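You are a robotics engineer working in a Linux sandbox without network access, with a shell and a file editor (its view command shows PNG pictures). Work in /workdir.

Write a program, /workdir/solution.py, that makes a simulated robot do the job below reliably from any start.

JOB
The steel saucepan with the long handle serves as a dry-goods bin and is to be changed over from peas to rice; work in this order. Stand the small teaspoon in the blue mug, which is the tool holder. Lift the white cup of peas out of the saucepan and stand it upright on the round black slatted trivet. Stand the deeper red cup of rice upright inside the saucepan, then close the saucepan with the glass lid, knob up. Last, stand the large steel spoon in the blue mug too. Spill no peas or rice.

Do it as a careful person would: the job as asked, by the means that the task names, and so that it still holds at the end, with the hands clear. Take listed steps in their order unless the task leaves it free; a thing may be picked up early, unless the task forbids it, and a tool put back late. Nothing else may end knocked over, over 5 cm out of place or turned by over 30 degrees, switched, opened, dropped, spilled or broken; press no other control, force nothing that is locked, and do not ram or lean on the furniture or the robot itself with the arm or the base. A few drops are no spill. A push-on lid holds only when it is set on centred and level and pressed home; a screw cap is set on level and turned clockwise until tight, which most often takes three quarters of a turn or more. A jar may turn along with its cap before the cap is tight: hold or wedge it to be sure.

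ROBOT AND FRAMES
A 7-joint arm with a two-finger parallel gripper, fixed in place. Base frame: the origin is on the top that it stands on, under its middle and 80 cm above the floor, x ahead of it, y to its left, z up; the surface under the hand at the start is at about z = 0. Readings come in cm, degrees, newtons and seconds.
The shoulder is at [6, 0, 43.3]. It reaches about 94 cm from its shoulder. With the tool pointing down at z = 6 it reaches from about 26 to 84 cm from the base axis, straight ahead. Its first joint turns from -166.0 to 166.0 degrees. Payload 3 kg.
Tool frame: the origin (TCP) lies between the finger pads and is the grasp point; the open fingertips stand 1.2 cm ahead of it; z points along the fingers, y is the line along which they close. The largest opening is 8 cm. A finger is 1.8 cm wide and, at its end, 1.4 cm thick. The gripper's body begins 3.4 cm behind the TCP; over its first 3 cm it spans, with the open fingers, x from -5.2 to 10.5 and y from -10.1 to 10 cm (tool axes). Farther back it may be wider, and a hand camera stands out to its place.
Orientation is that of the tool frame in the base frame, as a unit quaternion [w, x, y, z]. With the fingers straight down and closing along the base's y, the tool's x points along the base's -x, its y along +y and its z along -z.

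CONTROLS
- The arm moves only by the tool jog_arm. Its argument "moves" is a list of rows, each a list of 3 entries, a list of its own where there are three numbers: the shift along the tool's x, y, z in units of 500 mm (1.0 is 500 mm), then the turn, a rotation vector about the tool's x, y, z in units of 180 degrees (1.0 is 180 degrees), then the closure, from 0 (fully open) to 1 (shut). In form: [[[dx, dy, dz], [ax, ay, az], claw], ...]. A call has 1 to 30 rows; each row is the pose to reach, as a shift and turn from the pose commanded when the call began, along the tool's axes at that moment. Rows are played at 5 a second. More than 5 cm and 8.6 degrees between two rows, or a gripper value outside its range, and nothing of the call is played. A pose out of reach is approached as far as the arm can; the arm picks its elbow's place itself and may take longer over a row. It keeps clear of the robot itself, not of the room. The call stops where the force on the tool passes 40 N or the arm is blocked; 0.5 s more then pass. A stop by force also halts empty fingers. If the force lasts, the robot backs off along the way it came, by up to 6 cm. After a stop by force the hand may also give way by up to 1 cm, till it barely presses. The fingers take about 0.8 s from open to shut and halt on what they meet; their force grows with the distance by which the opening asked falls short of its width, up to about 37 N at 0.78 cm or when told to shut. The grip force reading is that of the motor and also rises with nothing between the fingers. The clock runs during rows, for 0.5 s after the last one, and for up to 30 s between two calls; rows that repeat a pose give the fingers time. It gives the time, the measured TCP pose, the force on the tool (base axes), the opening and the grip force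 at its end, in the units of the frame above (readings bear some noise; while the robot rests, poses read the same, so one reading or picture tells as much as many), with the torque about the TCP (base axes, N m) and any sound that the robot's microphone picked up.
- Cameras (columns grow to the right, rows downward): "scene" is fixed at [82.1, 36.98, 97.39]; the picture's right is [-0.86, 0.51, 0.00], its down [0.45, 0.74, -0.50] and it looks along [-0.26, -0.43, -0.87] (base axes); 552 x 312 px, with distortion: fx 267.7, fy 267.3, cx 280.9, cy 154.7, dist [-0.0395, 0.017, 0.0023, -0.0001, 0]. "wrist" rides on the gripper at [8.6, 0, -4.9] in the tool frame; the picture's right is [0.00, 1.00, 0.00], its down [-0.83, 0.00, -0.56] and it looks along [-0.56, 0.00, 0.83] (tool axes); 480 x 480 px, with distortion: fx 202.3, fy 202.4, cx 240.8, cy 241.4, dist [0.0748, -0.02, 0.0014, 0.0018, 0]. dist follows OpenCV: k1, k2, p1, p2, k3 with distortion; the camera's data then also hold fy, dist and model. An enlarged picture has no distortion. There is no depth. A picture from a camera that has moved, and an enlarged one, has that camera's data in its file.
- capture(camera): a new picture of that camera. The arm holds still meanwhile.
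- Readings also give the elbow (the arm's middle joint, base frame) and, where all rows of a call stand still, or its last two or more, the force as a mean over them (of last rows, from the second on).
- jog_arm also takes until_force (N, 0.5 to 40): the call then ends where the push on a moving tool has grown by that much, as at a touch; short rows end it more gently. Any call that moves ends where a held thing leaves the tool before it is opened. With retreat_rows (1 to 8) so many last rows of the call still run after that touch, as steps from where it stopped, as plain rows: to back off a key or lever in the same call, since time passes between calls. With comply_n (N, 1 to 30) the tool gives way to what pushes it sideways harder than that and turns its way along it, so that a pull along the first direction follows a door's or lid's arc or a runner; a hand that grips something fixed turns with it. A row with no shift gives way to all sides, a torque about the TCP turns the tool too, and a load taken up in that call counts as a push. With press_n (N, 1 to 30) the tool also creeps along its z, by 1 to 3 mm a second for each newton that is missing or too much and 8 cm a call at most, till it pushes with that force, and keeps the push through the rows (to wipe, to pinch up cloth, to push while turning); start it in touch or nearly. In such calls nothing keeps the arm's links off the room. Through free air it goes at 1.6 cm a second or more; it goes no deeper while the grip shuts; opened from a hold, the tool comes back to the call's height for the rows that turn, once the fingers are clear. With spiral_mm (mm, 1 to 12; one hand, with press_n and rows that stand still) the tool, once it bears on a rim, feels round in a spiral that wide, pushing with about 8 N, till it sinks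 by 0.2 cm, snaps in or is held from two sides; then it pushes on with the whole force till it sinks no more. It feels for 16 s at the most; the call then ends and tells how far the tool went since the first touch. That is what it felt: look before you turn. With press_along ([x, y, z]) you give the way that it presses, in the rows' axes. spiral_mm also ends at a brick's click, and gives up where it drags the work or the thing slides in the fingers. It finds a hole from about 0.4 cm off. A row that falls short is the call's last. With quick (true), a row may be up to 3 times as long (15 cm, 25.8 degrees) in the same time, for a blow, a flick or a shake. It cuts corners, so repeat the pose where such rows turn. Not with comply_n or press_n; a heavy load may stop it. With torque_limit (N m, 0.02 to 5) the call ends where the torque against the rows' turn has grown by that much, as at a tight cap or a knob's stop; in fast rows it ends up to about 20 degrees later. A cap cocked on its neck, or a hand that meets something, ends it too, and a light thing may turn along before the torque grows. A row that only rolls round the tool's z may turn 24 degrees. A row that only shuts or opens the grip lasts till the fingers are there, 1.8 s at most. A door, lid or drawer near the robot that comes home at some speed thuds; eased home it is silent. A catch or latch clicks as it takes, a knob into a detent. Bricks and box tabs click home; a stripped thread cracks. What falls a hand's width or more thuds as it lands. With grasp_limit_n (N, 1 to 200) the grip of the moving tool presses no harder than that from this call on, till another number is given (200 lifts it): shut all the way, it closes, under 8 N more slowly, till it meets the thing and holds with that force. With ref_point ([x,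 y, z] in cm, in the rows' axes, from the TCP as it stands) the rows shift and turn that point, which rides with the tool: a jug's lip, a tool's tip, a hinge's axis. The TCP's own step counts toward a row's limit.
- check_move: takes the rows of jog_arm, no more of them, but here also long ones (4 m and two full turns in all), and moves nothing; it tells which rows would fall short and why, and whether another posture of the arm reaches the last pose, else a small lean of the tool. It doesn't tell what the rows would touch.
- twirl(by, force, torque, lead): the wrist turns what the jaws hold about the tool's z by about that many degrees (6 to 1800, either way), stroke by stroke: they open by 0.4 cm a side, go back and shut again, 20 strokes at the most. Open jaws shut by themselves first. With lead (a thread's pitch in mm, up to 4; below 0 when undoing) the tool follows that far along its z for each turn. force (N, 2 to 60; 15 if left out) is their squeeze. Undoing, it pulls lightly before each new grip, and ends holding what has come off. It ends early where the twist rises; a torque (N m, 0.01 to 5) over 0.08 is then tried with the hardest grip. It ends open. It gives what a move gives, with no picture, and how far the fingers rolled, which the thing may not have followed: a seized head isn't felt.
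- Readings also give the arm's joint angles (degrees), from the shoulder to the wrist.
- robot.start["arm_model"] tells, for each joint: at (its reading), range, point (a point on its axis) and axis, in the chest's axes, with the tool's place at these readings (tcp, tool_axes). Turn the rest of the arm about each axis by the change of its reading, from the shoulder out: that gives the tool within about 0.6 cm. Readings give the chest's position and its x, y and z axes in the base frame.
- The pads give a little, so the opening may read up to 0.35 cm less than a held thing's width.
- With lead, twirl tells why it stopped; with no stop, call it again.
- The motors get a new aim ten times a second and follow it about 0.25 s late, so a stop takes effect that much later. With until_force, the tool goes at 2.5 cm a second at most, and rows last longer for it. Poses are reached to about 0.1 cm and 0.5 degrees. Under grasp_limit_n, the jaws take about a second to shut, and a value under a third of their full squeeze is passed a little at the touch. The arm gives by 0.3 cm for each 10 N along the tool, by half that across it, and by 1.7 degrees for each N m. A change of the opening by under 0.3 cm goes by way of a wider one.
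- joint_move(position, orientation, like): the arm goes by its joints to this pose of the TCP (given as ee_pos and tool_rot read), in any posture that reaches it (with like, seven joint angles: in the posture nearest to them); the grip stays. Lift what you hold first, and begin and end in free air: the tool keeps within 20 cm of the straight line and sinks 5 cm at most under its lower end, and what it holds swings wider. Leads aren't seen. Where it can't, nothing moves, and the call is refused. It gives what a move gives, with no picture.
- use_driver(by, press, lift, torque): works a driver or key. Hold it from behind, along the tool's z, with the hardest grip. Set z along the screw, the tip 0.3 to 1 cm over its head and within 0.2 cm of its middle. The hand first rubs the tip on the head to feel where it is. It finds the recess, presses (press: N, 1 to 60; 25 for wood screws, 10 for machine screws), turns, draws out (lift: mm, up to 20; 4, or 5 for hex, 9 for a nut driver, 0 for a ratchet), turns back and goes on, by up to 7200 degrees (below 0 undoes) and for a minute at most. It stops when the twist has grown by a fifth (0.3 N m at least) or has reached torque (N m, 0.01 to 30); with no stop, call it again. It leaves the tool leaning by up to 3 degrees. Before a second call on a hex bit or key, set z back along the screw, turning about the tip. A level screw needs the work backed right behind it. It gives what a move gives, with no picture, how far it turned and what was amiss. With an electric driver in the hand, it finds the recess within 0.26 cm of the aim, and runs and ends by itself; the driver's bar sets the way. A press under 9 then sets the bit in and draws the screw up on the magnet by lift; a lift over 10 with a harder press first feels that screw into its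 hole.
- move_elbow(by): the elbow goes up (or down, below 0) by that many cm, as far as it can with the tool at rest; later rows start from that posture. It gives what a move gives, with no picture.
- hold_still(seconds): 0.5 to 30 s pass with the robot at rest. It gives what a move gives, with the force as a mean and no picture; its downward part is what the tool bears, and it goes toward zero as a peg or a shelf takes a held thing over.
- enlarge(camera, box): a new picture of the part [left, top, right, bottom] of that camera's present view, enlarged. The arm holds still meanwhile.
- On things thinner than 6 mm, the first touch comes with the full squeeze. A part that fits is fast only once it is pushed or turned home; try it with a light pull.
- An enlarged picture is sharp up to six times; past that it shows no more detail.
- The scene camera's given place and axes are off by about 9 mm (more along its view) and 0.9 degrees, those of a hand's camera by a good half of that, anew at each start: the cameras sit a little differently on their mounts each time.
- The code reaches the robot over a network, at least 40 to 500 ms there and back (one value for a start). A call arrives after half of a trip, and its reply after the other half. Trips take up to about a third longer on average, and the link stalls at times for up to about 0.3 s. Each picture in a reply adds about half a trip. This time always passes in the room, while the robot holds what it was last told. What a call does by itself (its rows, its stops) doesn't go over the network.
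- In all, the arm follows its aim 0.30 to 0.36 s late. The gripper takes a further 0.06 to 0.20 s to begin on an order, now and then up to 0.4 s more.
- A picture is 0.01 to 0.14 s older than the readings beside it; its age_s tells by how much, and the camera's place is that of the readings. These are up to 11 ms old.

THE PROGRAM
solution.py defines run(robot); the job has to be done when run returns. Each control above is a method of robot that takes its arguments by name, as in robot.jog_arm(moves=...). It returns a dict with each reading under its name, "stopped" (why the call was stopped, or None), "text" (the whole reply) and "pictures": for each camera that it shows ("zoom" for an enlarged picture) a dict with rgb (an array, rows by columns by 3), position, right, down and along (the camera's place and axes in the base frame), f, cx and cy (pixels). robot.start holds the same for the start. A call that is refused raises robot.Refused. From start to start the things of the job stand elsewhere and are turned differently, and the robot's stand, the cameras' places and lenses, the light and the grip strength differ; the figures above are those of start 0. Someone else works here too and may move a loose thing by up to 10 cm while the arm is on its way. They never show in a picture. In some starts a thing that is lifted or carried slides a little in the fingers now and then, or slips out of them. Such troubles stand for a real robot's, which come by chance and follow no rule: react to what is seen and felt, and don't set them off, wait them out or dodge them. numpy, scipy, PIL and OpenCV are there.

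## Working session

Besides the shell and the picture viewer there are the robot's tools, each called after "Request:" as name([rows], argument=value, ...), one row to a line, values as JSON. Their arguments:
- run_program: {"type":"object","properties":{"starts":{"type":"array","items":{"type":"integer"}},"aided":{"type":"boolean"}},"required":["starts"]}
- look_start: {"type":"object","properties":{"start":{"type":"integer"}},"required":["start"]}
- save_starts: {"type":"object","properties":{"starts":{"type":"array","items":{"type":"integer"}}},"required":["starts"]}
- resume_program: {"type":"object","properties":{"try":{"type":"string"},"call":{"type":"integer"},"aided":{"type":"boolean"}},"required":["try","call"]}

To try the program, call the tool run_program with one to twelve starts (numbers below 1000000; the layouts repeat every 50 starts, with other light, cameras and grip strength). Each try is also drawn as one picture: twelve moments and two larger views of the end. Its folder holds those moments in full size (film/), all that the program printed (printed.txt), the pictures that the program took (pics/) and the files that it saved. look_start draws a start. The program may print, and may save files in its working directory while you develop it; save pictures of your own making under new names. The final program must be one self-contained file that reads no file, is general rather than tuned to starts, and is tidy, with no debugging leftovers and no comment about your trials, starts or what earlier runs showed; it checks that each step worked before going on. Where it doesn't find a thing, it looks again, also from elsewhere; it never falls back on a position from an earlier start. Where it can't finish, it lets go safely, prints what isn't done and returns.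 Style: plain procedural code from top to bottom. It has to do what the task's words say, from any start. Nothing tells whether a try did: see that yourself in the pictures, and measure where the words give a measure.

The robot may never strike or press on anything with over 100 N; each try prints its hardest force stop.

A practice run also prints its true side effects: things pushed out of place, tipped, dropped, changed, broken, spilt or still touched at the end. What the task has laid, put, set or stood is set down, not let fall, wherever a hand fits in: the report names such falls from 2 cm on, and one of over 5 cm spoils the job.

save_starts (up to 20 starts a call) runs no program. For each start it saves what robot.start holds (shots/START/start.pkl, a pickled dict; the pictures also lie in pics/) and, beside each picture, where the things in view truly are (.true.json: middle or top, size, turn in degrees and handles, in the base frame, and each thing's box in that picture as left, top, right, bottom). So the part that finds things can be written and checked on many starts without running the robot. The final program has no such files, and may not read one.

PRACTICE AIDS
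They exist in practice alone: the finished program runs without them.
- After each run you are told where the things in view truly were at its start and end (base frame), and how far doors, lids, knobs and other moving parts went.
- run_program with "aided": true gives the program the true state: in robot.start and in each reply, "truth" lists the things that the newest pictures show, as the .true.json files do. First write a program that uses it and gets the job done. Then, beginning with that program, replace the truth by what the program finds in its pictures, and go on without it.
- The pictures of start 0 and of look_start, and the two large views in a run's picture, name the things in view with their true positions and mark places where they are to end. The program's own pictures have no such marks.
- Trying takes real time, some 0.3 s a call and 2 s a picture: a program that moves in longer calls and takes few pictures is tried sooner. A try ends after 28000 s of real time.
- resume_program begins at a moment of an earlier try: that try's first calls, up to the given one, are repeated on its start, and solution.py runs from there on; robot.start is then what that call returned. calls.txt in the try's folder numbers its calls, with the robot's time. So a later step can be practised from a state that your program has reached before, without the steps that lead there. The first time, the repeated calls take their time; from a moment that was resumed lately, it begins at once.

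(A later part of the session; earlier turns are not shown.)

```bash
cd /workdir; cat dev/parts/1_geometry.py dev/parts/2_vision.py
```

```text
"""Change a saucepan over from peas to rice.

Lengths are in cm, angles in degrees, forces in N. A tool pose is [x, y, z, yaw, lean, roll]: the tool points down
with its camera opposite to the bearing of the yaw; the lean swings its fingers towards that bearing, the roll to
the left of it. The spot of a thing is [x, y, z of its foot, yaw].
"""
from itertools import product, tee
from types import SimpleNamespace

import cv2
import numpy as np
from scipy.optimize import least_squares
from scipy.spatial.transform import Rotation


class Trouble(Exception):
    """A step of the job could not be done."""


# ---------------------------------------------------------------- geometry

DOWN = np.diag([-1.0, 1.0, -1.0])
UP = np.array([0.0, 0.0, 1.0])


def unit(angle):
    """The level unit vector(s) of that bearing."""
    angle = np.radians(angle)
    return np.stack([np.cos(angle), np.sin(angle), np.zeros_like(angle)], -1)


def bearing(vector):
    return np.degrees(np.arctan2(vector[..., 1], vector[..., 0]))


def span(vector):
    """The level length of the vector(s)."""
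    return np.hypot(vector[..., 0], vector[..., 1])


def wrap(angle):
    return (angle + 180.0) % 360.0 - 180.0


def turning(axis, angle):
    return Rotation.from_rotvec(np.multiply(axis, angle), degrees=True).as_matrix()


def pose(place, yaw, lean=0.0, roll=0.0):
    return np.array([*place[:3], yaw, lean, roll], float)


def shifted(tool, shift):
    return tool + np.r_[shift, 0.0, 0.0, 0.0]


def axes(tool):
    """The tool's x, y and z axes as the columns of a matrix."""
    return turning(UP, tool[3]) @ turning([tool[5], -tool[4], 0.0], 1.0) @ DOWN


def pose_with_axes(place, frame, yaw_near):
    """The pose whose axes are the columns of frame, with its yaw within half a turn of yaw_near."""
    toward, tilt = bearing(frame[:, 2]), np.degrees(np.arccos(np.clip(-frame[2, 2], -1, 1)))
    yaw = bearing(turning(unit(toward + 90), tilt) @ frame @ DOWN[0])
    return pose(place, yaw_near + wrap(yaw - yaw_near), *tilt * unit(toward - yaw)[:2])


def placed(points, spots):
    """Points of a thing in the base frame, for one spot or for each of several."""
    spots = np.asarray(spots, float)[..., None, :]
    ahead, left = unit(spots[..., 3]), unit(spots[..., 3] + 90)
    return spots[..., :3] + points[:, :1] * ahead + points[:, 1:2] * left + points[:, 2:] * UP


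def ring(radius, height, count=72):
    return radius * unit(np.linspace(0, 360, count + 1)) + height * UP


def subdivided(points, parts):
    steps = np.linspace(0, len(points) - 1, parts * (len(points) - 1) + 1)
    return np.stack([np.interp(steps, np.arange(len(points)), column) for column in np.transpose(points)], -1)


# ---------------------------------------------------------------- the things of the job

SPOON_SIDE = np.array([(-9.5, 0, 0.2), (-9.4, 0.4, 0.2), (-9, 0.62, 0.2), (-7.5, 0.63, 0.15), (-6, 0.62, 0.3),
                       (-4, 0.56, 0.6), (-2, 0.47, 0.95), (0, 0.38, 1.35), (2, 0.34, 1.6), (3.3, 0.45, 1.45),
                       (4, 1.35, 1.4), (5, 1.87, 1.4), (6.2, 2.02, 1.4), (7.5, 1.8, 1.38), (8.6, 1.25, 1.35),
                       (9.3, 0.6, 1.35), (9.47, 0, 1.35)])
SPOON_EDGE = subdivided(np.vstack([SPOON_SIDE, SPOON_SIDE[-2::-1] * [1, -1, 1]]), 3)
SPOON_SCALE = {"large spoon": 1.0, "teaspoon": 0.74}
FACE_DOWN = 1.86    # the height of the large spoon's foot when it has fallen on its face
TURNED_OVER = np.array([(1, 0, -0.06), (0, -1, 0), (0, 0, -1)])
OUTLINES = {
    "pea cup": [ring(4.85, 7.4)],
    "rice cup": [ring(4.55, 8.5)],
    "mug": [ring(3.95, 9.5)],
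    "saucepan": [ring(8.95, 9.2)],
    "lid": [ring(9.05, 1.0), ring(7.85, 1.0)],
    "trivet": [ring(8.95, 1.6), ring(8.2, 1.7)],
    "large spoon": [SPOON_EDGE],
    "teaspoon": [SPOON_EDGE * SPOON_SCALE["teaspoon"]],
}
MUG_HANDLE = np.array([(5.6, 0, 7.9), (6.6, 0, 7.3), (7.2, 0, 6.2), (7.2, 0, 5), (6.6, 0, 3.8)])
COLOUR_CHANNEL = {"rice cup": 0, "pea cup": 1, "mug": 2}

# The room that each thing takes, as upright cylinders: x, y, top, radius.
SPOON_BULK = np.array([(-8.8, 0, 0.3, 0.7), (-7, 0, 0.3, 0.7), (-5, 0, 0.5, 0.7), (-3, 0, 0.9, 0.7), (-1, 0, 1.3, 0.7),
                       (1, 0, 1.6, 0.7), (3, 0, 1.8, 0.7), (5.5, 0, 1.5, 2), (7.5, 0, 1.5, 2)])
BULK = {
    "pea cup": np.array([(0, 0, 7.5, 4.8)]),
    "rice cup": np.array([(0, 0, 8.5, 4.5)]),
    "mug": np.array([(0, 0, 9.5, 4), (5.8, 0, 8.6, 2.4)]),
    "saucepan": np.array([(0, 0, 9.3, 9)]),
    "lid": np.array([(0, 0, 1.4, 9), (0, 0, 2.1, 7), (0, 0, 2.7, 5.5), (0, 0, 3.1, 4), (0, 0, 5.8, 2)]),
    "trivet": np.array([(0, 0, 1.8, 9)]),
    "large spoon": SPOON_BULK,
    "teaspoon": SPOON_BULK * SPOON_SCALE["teaspoon"],
}
PAN_FLOOR, TRIVET_TOP, LID_SEAT, MUG_FLOOR = 0.5, 1.8, 9.1, 0.7
CUP_WALLS = {"pea cup": (4.5, 6.9, 8.0), "rice cup": (4.2, 7.5, 6.5)}    # radius, height and slope where it is pinched
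KNOB_HEIGHT = 5.0
GRIP_WIDTHS = {"pea cup": (0.06, 1.2), "rice cup": (0.06, 1.2), "lid": (1.5, 4.6),
               "large spoon": (0.45, 1.7), "teaspoon": (0.45, 1.3)}


# ---------------------------------------------------------------- vision

CELL = 0.25


def mounted(view, mount):
    """Set the view's camera to its given place and axes, corrected by the mount's shift and turn."""
    given = np.stack([view.given["right"], view.given["down"], view.given["along"]], 1)
    view.place = view.given["position"] + given @ mount[:3]
    view.axes = given @ turning(mount[3:], 1.0)
    return view


def read_view(picture, mount):
    """A picture with its edges (strength, at twice the angle of the normal) and its red, green and blue parts."""
    rgb = cv2.GaussianBlur(picture["rgb"].astype(np.float32), (0, 0), 0.7)
    tone = 2 * np.sqrt(rgb + 4)
    slope = cv2.Sobel(tone, -1, 1, 0) + 1j * cv2.Sobel(tone, -1, 0, 1)
    size = np.sqrt(np.mean(abs(slope) ** 2, 2)) + 1e-6
    edges = np.mean(slope ** 2, 2) / (size * (size + 6))
    others = np.maximum(np.roll(rgb, 1, 2), np.roll(rgb, 2, 2))
    colours = rgb > np.float32([1.7, 1.2, 1.4]) * others + 4
    layers = np.dstack([edges.real, edges.imag, np.ones_like(size)]).astype(np.float32)
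    layers[440:] = 0    # the gripper's own body
    return mounted(SimpleNamespace(given=picture, layers=layers, colours=colours.astype(np.float32)), mount)


def pixels(view, points):
    """Where points show in the picture, as column + i * row."""
    seen = (points - view.place) @ view.axes
    x, y = (np.clip(seen[..., k] / np.maximum(seen[..., 2], 1e-3), -1.4, 1.4) for k in (0, 1))
    lens = view.given
    k1, k2, p1, p2, k3 = lens["dist"]
    r = x * x + y * y
    swell = 1 + r * (k1 + r * (k2 + r * k3))
    return (lens["cx"] + lens["f"] * (x * swell + 2 * p1 * x * y + p2 * (r + 2 * x * x))
            + 1j * (lens["cy"] + lens["fy"] * (y * swell + 2 * p2 * x * y + p1 * (r + 2 * y * y))))


def blank_out(view, image, points):
    """Clear the part of one of a view's images that a body with these corners covers."""
    at = pixels(view, points)
    cv2.fillConvexPoly(image, cv2.convexHull(np.int32([at.real, at.imag]).T.copy()), 0)
    return image


def sample(image, at):
    return cv2.remap(image, at.real.astype(np.float32), at.imag.astype(np.float32), cv2.INTER_LINEAR)


def agreement(views, curves):
    """How well curves (each: trials x points x 3) run along the pictures' edges, from -1 to 1 for each trial."""
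    total = count = full = 0
    for view, curve in product(views, curves):
        at = pixels(view, curve)
        found = sample(view.layers, (at[:, 1:] + at[:, :-1]) / 2)
        normal = -np.exp(2j * np.angle(np.diff(at)))
        total = total + np.sum(found[..., 0] * normal.real + found[..., 1] * normal.imag, 1)
        count = count + np.sum(found[..., 2], 1)
        full += at.shape[1]
    return total / np.maximum(count, 0.6 * full)


def climb(views, curves_of, start, steps, first=3):
    """The parameters near start whose curves agree best with the views, and that agreement."""
    best = np.array(start, float)
    for scale, count in ((1, first), (0.5, 2), (0.25, 2), (0.12, 2)):
        offsets = product(*[np.arange(-count, count + 1) * step * scale if step else [0] for step in steps])
        trials = best + np.array(list(offsets))
        scores = agreement(views, curves_of(trials))
        best = trials[scores.argmax()]
    return best, scores.max()


def outlines(name, foot):
    """The curves by which a thing is known; a spoon whose foot is off the counter lies on its face."""
    return [curve @ TURNED_OVER if name in SPOON_SCALE and foot else curve for curve in OUTLINES[name]]


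def refine(views, name, spot, first=3):
    """The best spot for a thing close to a spot, and its agreement."""
    steps = (0.2, 0.2, 0, 1.5 if name in SPOON_SCALE else 0)
    return climb(views, lambda spots: [placed(curve, spots) for curve in outlines(name, spot[2])], spot, steps, first)


def level_grid(centre, half, height):
    ticks = np.arange(-round(half / CELL), round(half / CELL) + 1) * CELL
    return np.stack(np.broadcast_arrays(centre[0] + ticks, centre[1] + ticks[:, None], height), -1)


def edges_from_above(views, grid):
    """The edges of all views, laid onto a level grid."""
    total = count = 0
    for view in views:
        at = pixels(view, grid)
        found = sample(view.layers, at)
        normal = np.sqrt(found[..., 0] + 1j * found[..., 1])
        per_y, per_x = np.gradient(at)
        angle = np.arctan2((normal.conj() * per_y).real, (normal.conj() * per_x).real)
        total = total + abs(normal) ** 2 * np.exp(2j * angle)
        count = count + found[..., 2]
    field = total / np.maximum(count, 0.6 * len(views))
    return cv2.GaussianBlur(np.dstack([field.real, field.imag]).astype(np.float32), (0, 0), 0.7)


def colour_share(views, name, grid):
    """How much of the thing's colour the views show around each cell of the grid."""
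    share = np.mean([sample(view.colours, pixels(view, grid))[..., COLOUR_CHANNEL[name]] for view in views], 0)
    return cv2.GaussianBlur(share, (0, 0), 4 / CELL)


def search(views, name, around, half, taken=()):
    """The best spot for a thing within half of a spot, and its agreement; taken lists (place, radius) to leave out."""
    curves = outlines(name, around[2])
    rim = int(span(curves[0]).max() / CELL) + 2
    grid = level_grid(around, half + rim * CELL, around[2] + curves[0][:, 2].mean())
    field = edges_from_above(views, grid)
    for place, radius in taken:
        field[span(grid - place[:3]) < radius] = 0
    grid = grid[rim:-rim, rim:-rim]
    scores, yaws = np.full(grid.shape[:2], -1, np.float32), np.zeros(grid.shape[:2])
    for yaw in range(0, 360, 4) if name in SPOON_SCALE else [around[3]]:
        stencil = np.zeros((2 * rim + 1, 2 * rim + 1, 2), np.float32)
        for curve in curves:
            curve = placed(curve, [0, 0, 0, yaw])
            column, row = np.rint((curve[1:, :2] + curve[:-1, :2]).T / 2 / CELL).astype(int) + rim
            np.add.at(stencil, (row, column), -unit(2 * bearing(np.diff(curve, axis=0)))[:, :2] / len(curve))
        match = cv2.matchTemplate(field, stencil, cv2.TM_CCORR) / len(curves)
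        yaws[match > scores] = yaw
        scores = np.maximum(scores, match)
    if name in COLOUR_CHANNEL:
        scores *= np.minimum(1, colour_share(views, name, grid - 4 * UP) / 0.1)
    fits = []
    for _ in range(4):
        cell = np.unravel_index(scores.argmax(), scores.shape)
        if scores[cell] > 0.1 or not fits:
            fits.append(refine(views, name, [*grid[cell][:2], around[2], yaws[cell]]))
        scores[span(grid - grid[cell]) < 1.5] = -1
    return max(fits, key=lambda fit: fit[1])


def calibrate(views, spots, mount, first):
    """The mount of the hand camera with which all views see the round things at the same spots."""
    sightings = []
    for view, (index, name) in product(views, enumerate(spots)):
        spot, score = refine([view], name, spots[name], first)
        if score > 0.45:
            height = spot[2] + OUTLINES[name][0][0, 2]
            sightings.append((view, index, height, pixels(view, np.r_[spot[:2], height])))

    def misses(guess):
        for view in views:
            mounted(view, guess[:6])
        centres = guess[6:].reshape(-1, 2)
        off = np.array([pixels(view, np.r_[centres[k], height]) - at for view, k, height, at in sightings])
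        return np.r_[off.real, off.imag, 0.3 * guess[:6]]

    guess = np.r_[mount, np.ravel([spot[:2] for spot in spots.values()])]
    for tolerance in (2.0, 0.5):
        guess = least_squares(misses, guess, loss="cauchy", f_scale=tolerance).x
    misses(guess)
    for spot, centre in zip(spots.values(), guess[6:].reshape(-1, 2)):
        spot[:2] = centre
    return guess[:6]
```

```bash
cd /workdir; cat dev/parts/3_arm.py
```

```text
# ---------------------------------------------------------------- the arm and the room it needs

SHOULDER = np.array([6.0, 0.0, 43.3])
FOLDED, STRAIGHT = 21.5, 71.9    # the least and the greatest distance from shoulder to wrist
HAND_LENGTH, WRIST_OFFSET, SIDE_PIECE = 20.7, 8.8, 8.5
FINGERTIP, HALF_PAD = 1.2, 0.9
FULL_GRIP = 200
GENTLY = dict(step=1.2, turn=4)    # the pace for a filled cup
BASE_PLATE = np.array([(-20, -13, 0), (14.8, 21.7, 10.2)])    # two corners of the robot's own mounting plate

# The hand as balls in the tool frame: x, y, z, radius.
HAND = np.array([(x, y, -3.4, 0) for x in np.linspace(-3.1, 3.1, 5) for y in np.linspace(-10.1, 10.1, 9)]
                + [(x, y, -9.3, 1.2) for x in (-3.1, 3.1) for y in np.linspace(-10.1, 10.1, 9)]
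                + [(x, y, z, 0) for x in (-5.2, 7, 10.5) for y in (-4, 0, 4) for z in (-3.4, -9)]
                + [(0, 0, z, 5.5) for z in (-13, -18, -24)])


def outward(place):
    """The bearing of a place from the shoulder."""
    return bearing(place[:3] - SHOULDER)


def distance(place):
    """The level distance of a place from the shoulder."""
    return span(place[:3] - SHOULDER)


def wrist_yaw(yaw, place):
    """The same yaw, counted from the middle of the range that the wrist has at that place."""
    return outward(place) + 45 + wrap(yaw - outward(place) - 45)


def wrist_places(tool, swivels):
    """The wrist and the forearm's side piece, swivelled about the hand from their place nearest to the shoulder."""
    along = axes(tool)[:, 2]
    top = tool[:3] - HAND_LENGTH * along
    left = np.cross(SHOULDER - top, along)
    left = turning(np.outer(swivels, along), 1.0) @ left / np.linalg.norm(left)
    wrists = top + WRIST_OFFSET * np.cross(along, left)
    return wrists, wrists - SIDE_PIECE * left


def stretch(tool):
    """The distance from shoulder to wrist at a pose, with the elbow up."""
    return np.linalg.norm(wrist_places(tool, [0])[0] - SHOULDER)


def in_reach(*poses, spare=0.4):
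    return all(FOLDED < stretch(tool) < STRAIGHT - spare and abs(tool[3] - outward(tool) - 45) < 158 for tool in poses)


def eased(tool):
    """The pose, moved in or out as far as it takes to keep the elbow off both ends of its range."""
    while stretch(tool) < FOLDED + 1.5:
        tool = shifted(tool, 0.25 * unit(outward(tool)))
    return shifted(tool, min(0, STRAIGHT - 1 - stretch(tool)) * unit(outward(tool)))


def obstacles(job, without=()):
    """The cylinders of all things that stand or lie about."""
    rows = [np.c_[placed(BULK[name][:, :3], spot), BULK[name][:, 3]]
            for name, spot in job.spots.items() if name not in without and name != job.held]
    if job.in_mug and "mug" not in without:
        rows.append([[*job.spots["mug"][:2], 20 * SPOON_SCALE[job.in_mug[-1]], 5.5]])
    return np.vstack(rows)


def gap(balls, cylinders):
    """The least distance between any of the balls and any of the upright cylinders."""
    beside = np.maximum(span(balls[:, None] - cylinders) - cylinders[:, 3], 0)
    above = np.maximum(balls[:, None, 2] - cylinders[:, 2], 0)
    return np.min(np.hypot(beside, above) - balls[:, 3:])


def plate_gap(balls):
    return np.min(np.linalg.norm(balls[:, :3] - np.clip(balls[:, :3], *BASE_PLATE), axis=1) - balls[:, 3])


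def free_room(balls, cylinders):
    """How near balls come to the cylinders, the counter or the robot's plate."""
    return min(gap(balls, cylinders), np.min(balls[:, 2] - balls[:, 3]), plate_gap(balls))


def carried(balls, tool):
    """Balls of the tool frame in the base frame."""
    return np.c_[tool[:3] + balls[:, :3] @ axes(tool).T, balls[:, 3]]


def forearm(tool):
    """Wrist and forearm as balls, in every posture that the arm may choose for a pose."""
    wrists, sides = wrist_places(tool, np.arange(-100, 101, 20))
    lengths = np.linalg.norm(wrists - SHOULDER, axis=1)
    possible = lengths < max(STRAIGHT, lengths.min() + 0.8)
    ends = np.vstack([wrists[possible], sides[possible]])
    return np.c_[np.vstack([ends, ends + 0.15 * (SHOULDER - ends)]), np.full(2 * len(ends), 5.2)]


def clearance(job, poses, opening=0.0, touching=()):
    """How near hand, wrist and forearm come to anything at these poses. The fingers may meet what touching names."""
    everything, untouched = obstacles(job), obstacles(job, touching)
    fingers = np.array([(0, side * (opening / 2 + out), z, 1)
                        for side in (-1, 1) for out, z in ((0.6, 0.2), (1.4, -2.4))])
    least = np.inf
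    for tool in poses:
        body = np.vstack([carried(HAND, tool), forearm(tool)])
        least = min(least, free_room(body, everything), gap(carried(fingers, tool), untouched))
    return least


def between(start, stops, step, turn):
    """Poses from start through the stops, no farther apart than step and turn."""
    path = []
    for stop in stops:
        change = stop - start
        count = max(np.linalg.norm(change[:3]) / step, (abs(change[3]) + np.hypot(*change[4:])) / turn, 0.5)
        path += list(np.linspace(start, stop, int(np.ceil(count - 1e-6)) + 1)[1:])
        start = stop
    return path


def as_rows(job, path):
    """Poses as rows of a call; the rotation vectors run on past half a turn without a jump."""
    frame, rows, last = axes(job.tool), [], np.zeros(3)
    for tool in path:
        turn = Rotation.from_matrix(frame.T @ axes(tool)).as_rotvec() / np.pi
        last = min(turn, turn * (1 - 2 / max(np.linalg.norm(turn), 1e-6)), key=lambda way: np.linalg.norm(way - last))
        rows.append([((tool[:3] - job.tool[:3]) @ frame / 50).tolist(), last.tolist(), 1 - job.opening / 8])
    return rows


def note(job, reply, yaw_near):
    """Keep the robot's newest readings and the pose of its tool."""
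    w, x, y, z = reply["tool_rot"]
    job.reply = reply
    job.tool = pose_with_axes(reply["ee_pos"], Rotation.from_quat([x, y, z, w]).as_matrix(), yaw_near)


def jog(job, *stops, step=3.8, turn=7.5, rest=1, **options):
    """Move through the poses; False if a force or the arm's reach ended the move."""
    path = list(stops) or [job.tool]
    while path:
        path = between(job.tool, path, step, turn)
        part, path = path[:20], path[20:]
        rows = as_rows(job, part if path else part + part[-1:] * rest)
        note(job, job.robot.jog_arm(moves=rows, **options), part[-1][3])
        if job.held and not holds(job):
            lost, job.held = job.held, None
            raise Trouble(f"the fingers have lost the {lost}")
        if "left the tool" in str(job.reply["stopped"]):    # it is still there, and has only shifted
            path = part[1 + np.linalg.norm(part - job.tool, axis=1).argmin():] + path
        elif job.reply["stopped"] or "out of reach" in job.reply["text"]:
            return False
    return True


def go(job, *stops, **options):
    if not jog(job, *stops, **options):
        raise Trouble(f"the arm was held up ({job.reply['stopped'] or 'out of reach'})")


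def touch(job, stop, force, step=0.15):
    """Feel towards a pose; True if something was met on the way."""
    return not jog(job, stop, step=step, until_force=force) and bool(job.reply["stopped"])


def grip(job, force=FULL_GRIP):
    job.opening = 0.0
    jog(job, rest=3, grasp_limit_n=force)


def holds(job):
    """Whether the opening and the grip force fit the thing that the hand should hold."""
    least, most = GRIP_WIDTHS[job.held]
    return least < job.reply["grip_width"] < most and job.reply["finger_force"] > 0.45


def release(job, opening):
    job.held, job.load, job.opening = None, None, opening
    jog(job, rest=3, grasp_limit_n=FULL_GRIP)


def withdraw(job, shift):
    """Take the fingers out of a narrow place, then open them and rise."""
    jog(job, shifted(job.tool, shift), step=1)
    job.opening = 8.0
    jog(job, eased(shifted(job.tool, 4 * UP)), eased(shifted(job.tool, 8 * UP)))


def load_room(job, poses):
    """How near what the hand holds comes to anything at these poses."""
    return free_room(np.vstack([carried(job.load, tool) for tool in poses]), obstacles(job)) if job.held else np.inf


def route(job, goal):
    """The lowest way up, across and down to a pose on which the hand and what it holds stay clear."""
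    lowest = max(job.tool[2], goal[2])
    for height in np.arange(lowest, max(lowest, 40) + 1, 3):
        first, last = (shifted(tool, (height - tool[2]) * UP) for tool in (job.tool, goal))
        across = [eased(tool) for tool in [first] + between(first, [last], 3, 12)]
        if min(clearance(job, across, 8), load_room(job, across)) > 2:
            break
    return [eased(tool) for tool in between(job.tool, [first, last, goal], 10, 30)[:-1]] + [goal]


def arm_can(job, stops):
    """Ask the robot whether its joints allow the way through these poses."""
    reply = job.robot.check_move(moves=as_rows(job, between(job.tool, stops, 25, 40)[:30]))
    return "every row is in reach" in reply["text"]


def travel(job, goal):
    """Go to a pose in free air, over whatever is on the way, and end with the elbow up."""
    if np.linalg.norm(goal[:3] - job.tool[:3]) < 2 and np.abs(goal[3:] - job.tool[3:]).max() < 8:
        go(job, goal)
    else:
        go(job, *route(job, goal), **(GENTLY if job.held in CUP_WALLS else {}))
        note(job, job.robot.move_elbow(by=30), goal[3])


def straighten_arm(job):
    """Near its base the arm may fold up or wind its shoulder round; unwind it high over the counter."""
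    joints = job.reply["joint angles"]
    if not job.held and (max(abs(joints[2]), abs(joints[4])) > 50 or joints[3] > 168):
        up, out = max(0, 40 - job.tool[2]), max(0, 42 - distance(job.tool))
        jog(job, shifted(job.tool, up * UP + out * unit(outward(job.tool))))
        home = pose(50 * unit(job.edge[3] - 90) + 42 * UP, job.edge[3] - 45)
        x, y, z, w = Rotation.from_matrix(axes(home)).as_quat().tolist()
        like = [job.edge[3] - 90, 10, 0, 110, 0, 60, -45]
        note(job, job.robot.joint_move(position=home[:3].tolist(), orientation=[w, x, y, z], like=like), home[3])


def choose(job, plans):
    """Of (cost, poses), the poses of the cheapest that the arm can travel to and follow; None if there is none."""
    for _, poses in sorted(plans, key=lambda plan: plan[0])[:25]:
        if arm_can(job, route(job, poses[0]) + poses[1:]):
            return poses
    return None


def effort(job, tool):
    """A cost for a pose: leaning the hand, and turning it from where it is."""
    return np.hypot(*tool[4:]) / 20 + abs(tool[3] - job.tool[3]) / 300
```

```bash
cd /workdir; cat dev/parts/4_find.py
```

```text
# ---------------------------------------------------------------- finding things

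SEEN = 0.42     # the agreement from which a thing counts as found

# The heights at which the foot of each thing may be.
FEET = {"pea cup": (0, PAN_FLOOR, TRIVET_TOP), "rice cup": (0, PAN_FLOOR), "lid": (0, LID_SEAT),
        "mug": (0,), "trivet": (0,), "saucepan": (0,),
        **{name: (0, FACE_DOWN * scale) for name, scale in SPOON_SCALE.items()}}

# Distance from the base, bearing, height, yaw and lean (camera up) of the poses that overlook the counter.
OVERLOOKS = [(58, 18, 42, -90, 12), (48, 15, 43, 0, 14), (50, -10, 43, 0, 14),
             (62, -8, 42, 90, 15), (52, 0, 42, 180, 25), (74, 8, 38, 180, 42)]


def look(job):
    """A view of the hand camera, without the parts that the fingers or a held cup hide."""
    view = read_view(job.robot.capture(camera="wrist")["pictures"]["wrist"], job.mount)
    finger = np.array([(x, job.reply["grip_width"] / 2 + y, z, 0) for x in (-1.1, 1.1)
                       for y, z in ((-0.1, 1.3), (1.6, 1.3), (-0.1, -3), (3, -3))])
    for balls in [finger, finger * [1, -1, 1, 1]] + ([job.load] if job.held in CUP_WALLS else []):
        blank_out(view, view.layers, carried(balls, job.tool)[:, :3])
    return view


def overlook(job, heading, stations):
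    views = []
    for radius, side, height, yaw, lean in stations:
        jog(job, pose(radius * unit(heading + side) + height * UP, heading + side + yaw, -lean))
        views.append(look(job))
    return views


def coloured_spot(views, name, around):
    """Roughly where a cup or the mug stands, by its colour."""
    grid = level_grid(around, 55, 4.5)
    share = colour_share(views, name, grid)
    return np.r_[grid[np.unravel_index(share.argmax(), share.shape)][:2], 0, 0]


def taken_by_others(job, name):
    """The places where other things would mislead the search for this one."""
    alike = {"lid": ["trivet"], "trivet": ["lid"], "pea cup": ["rice cup", "mug"], "rice cup": ["mug"]}
    others = ["lid", "trivet", "saucepan", *SPOON_SCALE] if name in SPOON_SCALE else alike.get(name, [])
    return [(placed(cylinder[None, :3], job.spots[other])[0], cylinder[3] + 0.3)
            for other in others if other not in (name, job.held) and other in job.spots for cylinder in BULK[other]]


def counter_edge(views, spots):
    """The counter's front edge, which runs past the trivet and the lid: a point on it and the bearing across it."""
    middle = (spots["trivet"][:3] + spots["lid"][:3]) / 2
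    across = bearing(spots["lid"] - spots["trivet"]) + 90
    if unit(across) @ (middle - spots["saucepan"][:3]) < 0:
        across += 180
    line = np.linspace([0, -35, 0], [0, 35, 0], 60)
    (offset, across), score = climb(
        views, lambda trials: [placed(line, np.c_[middle + trials[:, :1] * unit(trials[:, 1]), trials[:, 1]])],
        [14, across], (0.35, 0.6), 34)
    return np.r_[middle + offset * unit(across), across], score


def handle_bearing(views, mug):
    """The way that the mug's handle points."""
    trials = np.array([[*mug[:3], yaw] for yaw in range(0, 360, 4)])
    body = placed(np.vstack([ring(4.4, 0), ring(4.4, 9.5)]), mug)
    handles = placed(MUG_HANDLE, trials)
    blue = [sample(blank_out(view, view.colours.copy(), body), pixels(view, handles)) for view in views]
    return trials[np.mean(blue, (0, 2))[:, COLOUR_CHANNEL["mug"]].argmax(), 3]


def grain(views, spot):
    """How much the edges around a spot all run one way, as the trivet's slats do."""
    return np.linalg.norm(edges_from_above(views, level_grid(spot, 5, TRIVET_TOP)).mean((0, 1)))


def depth(job, places):
    """How far places lie in from the counter's front edge."""
    return (job.edge[:3] - places[..., :3]) @ unit(job.edge[3])


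def read_survey(job, views, middle):
    """Find all things and the hand camera's true mount; returns the names of what stayed doubtful."""
    job.spots = spots = {name: coloured_spot(views, name, middle) for name in COLOUR_CHANNEL}
    spots["saucepan"] = spots["pea cup"].copy()
    spots["pea cup"][2] = PAN_FLOOR
    job.mount = calibrate(views, spots, job.mount, 18)
    first = search(views, "trivet", middle, 60)[0]
    second = search(views, "trivet", middle, 60, [(first, 10)])[0]
    spots["lid"], spots["trivet"] = sorted((first, second), key=lambda spot: grain(views, spot))
    job.mount = calibrate(views, spots, job.mount, 7)
    spots["mug"][3] = handle_bearing(views, spots["mug"])
    scores = {name: max(refine([view], name, spot)[1] for view in views) for name, spot in spots.items()}
    job.edge, scores["counter's edge"] = counter_edge(views, spots)
    for name in SPOON_SCALE:
        spots[name], scores[name] = search(views, name, middle, 42, taken_by_others(job, name))
    return [name for name, score in scores.items() if score < 0.9 * SEEN]


def survey(job):
    """Overlook the part of the counter that the scene camera watches, until all things of the job are found."""
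    scene = job.robot.start["pictures"]["scene"]
    watched = scene["position"] - scene["along"] * scene["position"][2] / scene["along"][2]
    go(job, shifted(job.tool, (43 - job.tool[2]) * UP))
    views = overlook(job, bearing(watched) - 10, OVERLOOKS[1:2])
    job.heading = bearing(coloured_spot(views + [read_view(scene, np.zeros(6))], "pea cup", watched)) + 10
    for swing in (0, 14, -14):
        doubtful = read_survey(job, overlook(job, job.heading + swing, OVERLOOKS), np.r_[65 * unit(job.heading), 0])
        if not doubtful:
            return
    raise Trouble("not found: " + ", ".join(doubtful))


def viewpoints(job, place, away):
    """Plans for poses that have a place in the middle of the picture, best from a side other than those in away."""
    tilts = [job.grasp[0][4:]] if job.held in CUP_WALLS else [(lean, 0) for lean in (-40, -20, 0, 20)]
    plans = []
    for yaw, (lean, roll), far in product(range(-90, 181, 45), tilts, (30, 40, 52)):
        tool = pose(place, outward(place) + yaw, lean, roll)
        tool[:3] -= axes(tool) @ ([8.6, 0, -4.9] + far * np.array([-0.45, 0, 0.89]))
        if (tool[2] > 20 and distance(tool) > 32 and depth(job, tool) < 42 and in_reach(tool, spare=2)
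                and min(clearance(job, [tool], 8), load_room(job, [tool])) > 2):
            near = sum(max(0, 25 - np.linalg.norm(tool[:3] - other[:3])) for other in away)
            plans.append((far / 10 + abs(lean + 25) / 25 + near / 4 + abs(tool[3] - job.tool[3]) / 300, [tool]))
    return plans


def sight(job, views, name, half, feet, least=SEEN):
    """Search the views for a thing with its foot at one of those heights, and note where it is."""
    around = job.spots[name]
    fits = [search(views, name, np.r_[around[:2], foot, around[3]], half, taken_by_others(job, name)) for foot in feet]
    spot, score = max(fits, key=lambda fit: fit[1])
    if score > least:
        job.spots[name] = spot
    return score > least


def locate(job, name):
    """Find a thing near where it was last seen; failing that, look from elsewhere and farther around."""
    if not sight(job, [look(job)], name, 12, FEET[name] if name in SPOON_SCALE else job.spots[name][2:3]):
        look_around_for(job, name)


def look_around_for(job, name):
    """Look for a thing from up to four other sides, in ever wider circles."""
    stood, views = [job.tool], []
    for half in (20, 30, 45, 45):
        straighten_arm(job)
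        poses = choose(job, viewpoints(job, job.spots[name][:3], stood))
        if poses:
            travel(job, poses[0])
            stood.append(job.tool)
            views.append(look(job))
            if sight(job, views[-1:], name, half, FEET[name]) or sight(job, views, name, half, FEET[name]):
                return
    raise Trouble(f"the {name} is not to be seen")


def review(job):
    """Look at all things again, since any of them may have been moved into the way."""
    travel(job, pose(50 * unit(job.heading) + 43 * UP, job.heading))
    views = overlook(job, job.heading, OVERLOOKS[1:])
    for name, spot in list(job.spots.items()):
        sight(job, views, name, 12, spot[2:3])
    job.spots["mug"][3] = handle_bearing(views, job.spots["mug"])


def check_unmoved(job, name):
    """A last look from close by, before the hand acts on where a thing was seen."""
    views, spot = [look(job)], job.spots[name]
    found, score = search(views, name, spot, 11, taken_by_others(job, name))
    if span(found - spot) > 1 and score > refine(views, name, spot)[1] + 0.18:
        job.spots[name] = found if score > SEEN else spot
        raise Trouble(f"the {name} has moved")


def line_up(job, name, planner, *details):
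    """Go to the first pose of a plan, look at the thing from there and plan anew, until it stays where it was seen."""
    for _ in range(4):
        poses, before = planner(job, *details), job.spots[name]
        if poses is None:
            look_around_for(job, name)
            break
        travel(job, poses[0])
        locate(job, name)
        change = job.spots[name] - before
        slight = np.all(abs(change) < (0.25, 0.25, 0.1, 1.5))
        nudged = [(0, [shifted(tool, change[:3]) for tool in poses])] if slight else []
        poses = span(change) < 1.5 and (planner(job, *details) or choose(job, nudged))
        if poses:
            travel(job, poses[0])
            return poses
    raise Trouble(f"the hand finds no way to the {name}")
```

```bash
cd /workdir; cat dev/parts/5_skills.py
```

```text
# ---------------------------------------------------------------- cups and lid: take and set down

HOVER = 10 * UP


def lower(job, *stops):
    """Go down into a narrow place, and stop at anything that is in the way."""
    if not jog(job, *stops, step=1.5, until_force=5) and job.tool[2] > stops[-1][2] + 0.5:
        raise Trouble("something is in the hand's way")


def front_bias(job, tool):
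    """A cost for a hand that reaches in behind the things, where the stove and the kitchen's other things stand."""
    return depth(job, carried(HAND, tool)).max() / 10


def fold_bias(tool):
    """A cost for a pose so near the base that the arm is all but folded up."""
    return max(0, FOLDED + 3 - stretch(tool))


def plan_cup_pinch(job, name):
    """Poses that come down with one finger inside a cup's wall and one outside."""
    radius, height, slope = CUP_WALLS[name]
    plans = []
    for side, flip in product(job.edge[3] + np.arange(-60, 61, 15), (-1, 1)):
        place = job.spots[name][:3] + radius * unit(side) + height * UP
        tool = pose(place, wrist_yaw(side + 90 * flip, place), 0, slope * flip)
        hover, over = shifted(tool, HOVER), shifted(tool, 3 * UP)
        room = clearance(job, [tool], 2.2, [name, "saucepan"] if name == "pea cup" else [name])
        towards_lid = -unit(tool[3]) @ unit(bearing(job.spots["lid"] - job.spots["trivet"]))
        if in_reach(over, tool) and room > 0.2:
            cost = front_bias(job, tool) + fold_bias(hover) / 2 - min(room, 2) - towards_lid
            plans.append((cost, [eased(hover), over, tool]))
    return choose(job, plans)


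def plan_knob_grasp(job):
    """Poses that come down round the lid's knob."""
    place = job.spots["lid"][:3] + KNOB_HEIGHT * UP
    most = distance(job.spots["saucepan"]) - 21    # the lean that the wrist can keep up over the saucepan
    plans = []
    for yaw, lean in product(outward(place) + np.arange(-90, 181, 30), (0, 12, 22, 30, 36, 42)):
        tool = pose(place, yaw, -lean)
        if lean < most and in_reach(tool) and clearance(job, [tool], 7, ["lid"]) > 0.6:
            plans.append((effort(job, tool), [shifted(tool, HOVER), tool]))
    return choose(job, plans)


def take(job, name, poses, opening):
    """Close on a cup or on the lid at the last of the poses, and lift it a little."""
    job.opening = opening
    go(job, poses[0], rest=3, grasp_limit_n=FULL_GRIP)
    lower(job, *poses[1:])
    check_unmoved(job, name)
    grip(job)
    top, radius = BULK[name][0, 2:]
    hull = placed(np.vstack([ring(radius, 0, 24), ring(radius, top, 24)]), job.spots[name])
    across = axes(job.tool)[:, 0]    # the fingers centre the thing only along the line on which they close
    job.held, job.grasp = name, (shifted(poses[-1], across * (across @ (job.tool - poses[-1])[:3])), job.spots[name])
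    job.load = np.c_[(hull - poses[-1][:3]) @ axes(poses[-1]), np.zeros(len(hull))]
    go(job, shifted(job.tool, 2 * UP), step=0.5)


def standing_place(job, support):
    """The place nearest to the middle of the support that is not too near the robot and its plate."""
    for far, way in product(np.arange(0, 5.1, 0.25), range(0, 360, 15)):
        place = job.spots[support][:3] + far * unit(way)
        if plate_gap(np.array([[*place, BULK[job.held][0, 3]]])) > 0.6 and distance(place) > 20.6:
            return place
    raise Trouble(f"there is no room on the {support}")


def plan_set_down(job, support, height, above):
    """Poses that stand the held thing, as level as it was taken, at that height on the support."""
    grasp, spot = job.grasp
    foot, plans = standing_place(job, support) + height * UP, []
    for swing in range(-180, 180, 15):
        place = foot + turning(UP, swing) @ (grasp[:3] - spot[:3])
        tool = pose(place, wrist_yaw(grasp[3] + swing, place), *grasp[4:])
        room = clearance(job, [tool], job.reply["grip_width"] + 2, [support, "rice cup"]) if in_reach(tool) else 0
        if room > 0.2:
            hover = shifted(tool, above * UP)
            cost = effort(job, tool) + front_bias(job, tool) / 3 + fold_bias(hover) - min(room, 2)
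            plans.append((cost, [eased(hover), tool]))
    return choose(job, plans)


def set_down(job, support, height, above, opening):
    """Carry the held thing to the support, lower it until the support bears it, and let go."""
    name = job.held
    _, goal = line_up(job, support, plan_set_down, support, height, above)
    lower(job, shifted(goal, 1.5 * UP))
    check_unmoved(job, support)
    if not touch(job, shifted(goal, -1.2 * UP), 4):
        raise Trouble(f"the {support} is not under the {name}")
    job.spots[name] = np.r_[standing_place(job, support)[:2], height, 0]
    release(job, opening)
    withdraw(job, 3 * UP)


def stands_on(job, name, support, height, within):
    return span(job.spots[name] - job.spots[support]) < within and job.spots[name][2] == height


def move_cup(job, name, support, height, above):
    if job.held != name:
        take(job, name, line_up(job, name, plan_cup_pinch, name), 2.2)
    set_down(job, support, height, above, 2.0)
    locate(job, name)
    if not stands_on(job, name, support, height, 5.5):
        raise Trouble(f"the {name} does not stand squarely on the {support}")


# ---------------------------------------------------------------- sliding things along the counter

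LEANS = (25, 18, 34, 40, 45)    # of a hand that reaches out with its fingertips


def fingertip_pose(point, yaw, lean):
    """The pose, camera up by the lean, in which the lowest edge of the fingertips is at a point."""
    tool = pose(point, yaw, -lean)
    return shifted(tool, -axes(tool) @ [-HALF_PAD * np.sign(lean), 0, FINGERTIP])


def level(job, stops):
    """The same poses at the tool's present height."""
    return [shifted(stop, (job.tool[2] - stop[2]) * UP) for stop in stops]


def drag(job, name, force, planner, *details):
    """Press the shut fingertips onto a thing and slide it."""
    hover, start, end = line_up(job, name, planner, *details)
    job.opening = 0.0
    go(job, hover, rest=3, grasp_limit_n=FULL_GRIP)
    lower(job, shifted(start, 1.5 * UP))
    check_unmoved(job, name)
    if touch(job, shifted(start, -1.0 * UP), 2):
        press = dict(press_n=force, press_along=(-UP @ axes(job.tool)).tolist())
        jog(job, rest=5, **press)
        jog(job, *level(job, [end]), step=0.6, turn=2.5, rest=2, **press)
        job.spots[name] = job.spots[name] + np.r_[(end - start)[:2] / 2, 0, 0]
    withdraw(job, 3 * UP)
    locate(job, name)


def plan_lid_drag(job):
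    """Poses that draw the lid closer by its near rim."""
    lid = job.spots["lid"]
    plans = []
    for aside, lean, goal in product(range(-45, 46, 15), (30, 26, 36, 42), (81, 83, 84.5, 88)):
        pull = outward(lid) + 180 + aside
        shift = (distance(lid) - goal) / np.cos(np.radians(aside)) * unit(pull)
        start = fingertip_pose(lid[:3] + 8.45 * unit(pull) + 1.15 * UP, wrist_yaw(pull - aside / 2, lid), lean)
        slide = between(start, [shifted(start, shift)], 2, 8)
        rims = np.array([(*(lid[:3] + tool[:3] - start[:3]), 9) for tool in slide])
        if distance(lid) > goal + 1 and in_reach(start) and 7 < depth(job, rims[-1]) < 18.5:
            room = clearance(job, [start] + slide, 0, ["lid"])
            crowded = max(0, 0.5 - gap(rims, obstacles(job, ["lid"])))
            if room > 0.3:
                cost = abs(aside) / 15 + abs(lean - 31) / 12 + goal / 3 + 3 * crowded
                plans.append((cost, [shifted(start, HOVER), start, slide[-1]]))
    return choose(job, plans)


# ---------------------------------------------------------------- spoons

PINCH = {"teaspoon": 3.2, "large spoon": 4.2}    # how far from the end of its handle a spoon is pinched
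LIGHT_PINCH = {"teaspoon": 3.8, "large spoon": 5.0}    # the force up to which it swings between the pads
HINGE = 58    # the angle to which it is raised
PRESS_POINTS = np.array([(6.2, 0, 1.4), (-6.5, 0, 0.3), (8.9, 0, 1.2)])    # bowl, handle and tip, the surest first


def section(name):
    """The width of a lying spoon, and the height of its edges, at the rear of the pads, where they bear on it."""
    length, half, top = SPOON_SIDE.T * SPOON_SCALE[name]
    at = length[0] + PINCH[name] - HALF_PAD
    return 1.95 * np.interp(at, length, half), np.interp(at, length, top) - 0.1


def pinch_plans(job, name, spot, margin=0.0, sides=(-1, 1)):
    """Plans to pinch the handle of a spoon at that spot, with the bowl on either side of the hand (1: the camera's)."""
    place = placed(np.array([[PINCH[name] - 9.5 * SPOON_SCALE[name], 0, FINGERTIP - spot[2]]]), spot)[0]
    inward = depth(job, np.array([place, place - 4 * unit(spot[3])])).min()    # should it slip, it skids handle first
    plans = []
    for rank, side in enumerate(sides):
        tool = pose(place, wrist_yaw(spot[3] + 90 + 90 * side, place))
        swung = [pose(place, tool[3] + way * 8 * margin) for way in (-1, 1)]
        if in_reach(*swung, spare=0.4 + margin) and inward > 1.5 + margin:
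            room = clearance(job, [tool], section(name)[0] + 1.2, [name])
            if room > 0.5 + margin / 2:
                plans.append((rank - min(room, 3) / 2, [shifted(tool, HOVER), tool]))
    return plans


def plan_pinch(job, name):
    return choose(job, pinch_plans(job, name, job.spots[name]))


def spoon_room(job, name, spot, without=()):
    """How near a spoon at that spot comes to other things, and to the two edges of the counter's free strip."""
    balls = np.c_[placed(BULK[name][:, :3], spot) * [1, 1, 0], BULK[name][:, 3]]
    inward = depth(job, balls)
    return np.array([gap(balls, obstacles(job, [name, *without])), inward.min() - 1, 25 - inward.max()])


def slid(spot, point, slide):
    """A spot or a pose after a turn about a point and a shift; the slide is [x, y, z, turn]."""
    return np.r_[point + slide[:3] + turning(UP, slide[3]) @ (spot[:3] - point), spot[3] + slide[3], spot[4:]]


def apart(spot, other):
    """A measure for the shift and the turn between two spots."""
    return span(spot - other) + abs(wrap(spot[3] - other[3])) / 2


def spots_around(spot):
    return [spot + np.r_[turning(UP, outward(spot)) @ [ahead, left, 0], turn]
            for ahead, left, turn in product(range(-26, 15, 2), range(-14, 15, 2), range(-90, 91, 30))]


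def ways_to_press(job, name, point):
    """The poses in which the fingertips can press on a lying spoon at that point."""
    tools = [fingertip_pose(point, wrist_yaw(job.spots[name][3] + yaw, point), lean)
             for yaw, lean in product(range(0, 360, 15), (0, -18, *LEANS)) if depth(job, point) > 0.8]
    return [tool for tool in tools if in_reach(tool, spare=0.2) and clearance(job, [tool], 0, [name]) > 0.4]


def slide_plans(job, name, starts, point, slide):
    """Plans for the hand to make a slide from any of those starts."""
    plans = []
    for start in starts:
        end = slid(start, point, slide)
        if in_reach(end, spare=0.2) and clearance(job, [end], 0, [name]) > 0.4:
            room = clearance(job, between(start, [end], 3, 15), 0, [name])
            askew = abs(np.sin(np.radians(start[3] - job.spots[name][3])))
            if room > 0.4:
                plans.append((effort(job, start) + askew - min(room, 2), [shifted(start, HOVER), start, end]))
    return plans


def plan_slide(job, name, goals):
    """Poses that slide a spoon to the first of those spots that it can be slid to."""
    spot = job.spots[name]
    least = np.minimum(0.6, spoon_room(job, name, spot) - 0.2)
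    for press, untried in zip(PRESS_POINTS[:, None] * SPOON_SCALE[name] - spot[2] * UP, tee(goals, len(PRESS_POINTS))):
        point = placed(press, spot)[0]
        starts = ways_to_press(job, name, point)
        for goal in untried if starts else ():
            slide = np.r_[placed(press, goal)[0] - point, wrap(goal[3] - spot[3])]
            way = (slid(spot, point, part * slide) for part in np.linspace(1, 0.1, 10))
            if all(all(spoon_room(job, name, passed) > least) for passed in way):
                poses = choose(job, slide_plans(job, name, starts, point, slide))
                if poses:
                    return poses
    return None


def plan_slide_to_pinch(job, name):
    """The shortest slide that brings a spoon to where its handle can be pinched."""
    spots = sorted(spots_around(job.spots[name]), key=lambda spot: apart(spot, job.spots[name]))
    goals = (spot for margin, spot in product((1.5, 0.5), spots[1:])
             if min(spoon_room(job, name, spot)) > margin / 2 and pinch_plans(job, name, spot, margin))
    return plan_slide(job, name, goals)


def plan_slide_aside(job, name):
    """The slide that takes the large spoon out of the way between the robot and another thing."""
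    spot, way = job.spots["large spoon"], job.spots[name][:3] - 10 * unit(outward(job.spots[name]))
    spots = np.array([spot] + spots_around(spot))
    room = np.minimum(10, span(placed(SPOON_BULK[:, :3], spots) - way).min(1))
    order = np.argsort([apart(goal, spot) / 10 for goal in spots] - room)
    return plan_slide(job, "large spoon", spots[order[room[order] > room[0] + 2]])


def held_points(job, points):
    """Points of the held spoon in the tool frame, once it has swung about the rear of the pads."""
    height, foot = section(job.held)[1], job.spots[job.held][2]
    along = points[:, 0] + 9.5 * SPOON_SCALE[job.held] - PINCH[job.held] + HALF_PAD
    above = (points[:, 2] - height) * (-1 if foot else 1)
    cos, sin, _ = unit(HINGE)
    return np.c_[job.side * (along * cos + above * sin - HALF_PAD), points[:, 1],
                 FINGERTIP - height - foot / 2 + along * sin - above * cos]


def pinch_lightly(job, name, low):
    """Press a spoon flat, then close on its edges so lightly that it can swing in the fingers."""
    width = 0.93 * section(name)[0]
    touch(job, low, 3)
    go(job, shifted(job.tool, 0.6 * UP), step=0.2)
    job.opening = width + 1.3
    jog(job, rest=2)
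    touch(job, shifted(low, -0.6 * UP), 2)
    down = job.tool[2] < low[2] + 0.4
    if job.spots[name][2]:    # a spoon on its face has its handle in the air
        go(job, shifted(job.tool, job.spots[name][2] / 2 * UP))
    for tried in range(12 if down else 0):
        job.opening = width
        jog(job, rest=3)
        force = job.reply["finger_force"]
        if 2 - tried / 15 < force < LIGHT_PINCH[name] + tried / 8:
            return
        job.opening, width = width + 1, width + (min(force - 3, 5) / 80 if force > 0.6 else -0.05)
        jog(job, rest=2)
    release(job, width + 1.3)
    raise Trouble(f"the fingers get no hold on the {name}")


def tighten(job):
    """Turn a light pinch into a firm grip. From so narrow an opening the gripper does not heed every order."""
    for force in (10, 13, 16):
        grip(job, force)
        if job.reply["finger_force"] > 8:
            grip(job)
            return
    lay_down(job)
    raise Trouble("the fingers do not tighten")


def take_spoon(job, name):
    """Pinch the handle, raise it with the bowl left on the counter, and hold the spoon fast at that angle."""
    for _ in range(5):
        if plan_pinch(job, name):
            break
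        if name == "teaspoon" and not plan_slide_to_pinch(job, name):
            drag(job, "large spoon", 4, plan_slide_aside, name)
        else:
            drag(job, name, 4, plan_slide_to_pinch, name)
    hover, low = line_up(job, name, plan_pinch, name)
    job.opening = 0.0
    go(job, hover, rest=3, grasp_limit_n=FULL_GRIP)
    lower(job, shifted(low, (1.2 + job.spots[name][2]) * UP))
    check_unmoved(job, name)
    pinch_lightly(job, name, low)
    job.held, job.side = name, 1 if abs(wrap(low[3] - job.spots[name][3])) > 90 else -1
    job.load = np.c_[held_points(job, BULK[name][:, :3] * [1, 1, 0.5]), BULK[name][:, 3]]
    rise = held_points(job, OUTLINES[name][0])[:, 2].max() - FINGERTIP - job.spots[name][2] / 2
    go(job, shifted(job.tool, rise * UP), step=0.8, rest=3)
    tighten(job)
    go(job, shifted(job.tool, 2 * UP))


def plan_lay_down(job):
    """Poses that lay the held spoon on a free spot, where it can be taken anew."""
    name, plans = job.held, []
    for far, inward, turn in product(range(46, 76, 3), (7, 11, 15, 19), range(0, 360, 30)):
        place = SHOULDER * [1, 1, 0] + far * unit(job.edge[3] - 90)
        spot = np.r_[place + (depth(job, place) - inward) * unit(job.edge[3]), job.edge[3] + turn]
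        room = min(*spoon_room(job, name, spot), 72 - distance(placed(SPOON_SIDE * SPOON_SCALE[name], spot)).max())
        if room < 1 or not pinch_plans(job, name, spot, 1.5, [-1]):
            continue
        for cost, (_, low) in pinch_plans(job, name, spot, 0.5, [job.side]):
            start = pose(low, low[3], -8 * job.side)
            start[2] -= np.min(held_points(job, OUTLINES[name][0]) @ axes(start)[2]) + low[2]
            plans.append((cost - min(room, 4) + effort(job, start), [shifted(start, 3 * UP), start, low]))
    return choose(job, plans)


def lay_down(job):
    """Lay the held spoon back on the counter, bowl first."""
    name, poses = job.held, plan_lay_down(job)
    if poses is None:
        raise Trouble(f"there is no room to lay the {name} down")
    above, start, low = poses
    travel(job, above)
    touch(job, start, 4, 0.5)
    grip(job, 1)
    yaw = low[3] + 90 + 90 * job.side
    job.held, job.spots[name] = None, np.r_[low[:2] + (9.5 * SPOON_SCALE[name] - PINCH[name]) * unit(yaw)[:2], 0, yaw]
    jog(job, shifted(low, 0.4 * UP), step=0.8, turn=3, until_force=10)
    release(job, job.reply["grip_width"] + 1.2)
    withdraw(job, 3 * UP)
    locate(job, name)


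def plan_into_mug(job):
    """Poses to see the mug from, over it and just under its floor, with the held spoon leaning back a little.

    A last one, deeper still, only makes sure that no joint comes near its end.
    """
    mug = job.spots["mug"]
    tip = held_points(job, SPOON_SIDE[-1:] * SPOON_SCALE[job.held])[0]
    slant = np.degrees(np.arctan2(job.side * tip[0], tip[2] - FINGERTIP))
    plans = []
    for swing, tilt in product(range(-90, 91, 15), (4, 8, 12, 16, 20)):
        heading = outward(mug) + swing
        tool = pose(mug, wrist_yaw(heading + 90 - 90 * job.side, mug), job.side * (slant + tilt))
        ahead = 1.0 if job.in_mug else tilt / 7 - 2
        aside = 0.7 * np.sin(2.1 * job.attempt) * len(job.in_mug)
        tool[:3] += ahead * unit(heading) + aside * unit(heading + 90) + MUG_FLOOR * UP - axes(tool) @ tip
        above, below = shifted(tool, (11 + 5 * len(job.in_mug)) * UP), shifted(tool, -1.2 * UP)
        if in_reach(tool, below) and clearance(job, [tool], 3, ["mug"]) > 0.5:
            back = shifted(above, -8 * (job.side > 0) * unit(heading))
            plans.append((abs(swing) / 30 + abs(tilt - 7) / 4, [back, above, below, shifted(below, -1.5 * UP)]))
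    return choose(job, plans)


def lower_into_mug(job, above, below):
    """Feel down until the spoon stands on the mug's floor."""
    try:
        landed = touch(job, below, 2, 0.4) and job.tool[2] < below[2] + 2.7
    except Trouble:    # it has slipped out right over the mug, and a look will tell where it went
        return
    if not landed:
        go(job, shifted(job.tool, (above[2] - job.tool[2]) * UP), step=1.5)
        raise Trouble(f"the {job.held} does not go down onto the mug's floor")
    check_unmoved(job, "mug")


def stand_spoon(job, name):
    if job.held and (job.attempt % 3 == 2 or not plan_into_mug(job)):
        lay_down(job)
    if not job.held:
        take_spoon(job, name)
    _, above, below, _ = line_up(job, "mug", plan_into_mug)
    go(job, above)
    lower_into_mug(job, above, below)
    release(job, 3.0)
    withdraw(job, -4 * axes(job.tool)[:, 2])
    job.spots[name] = job.spots["mug"]
    if sight(job, [look(job)], name, 16, FEET[name], SEEN + 0.13):
        raise Trouble(f"the {name} has fallen beside the mug")
    job.in_mug.append(name)
    del job.spots[name]
```

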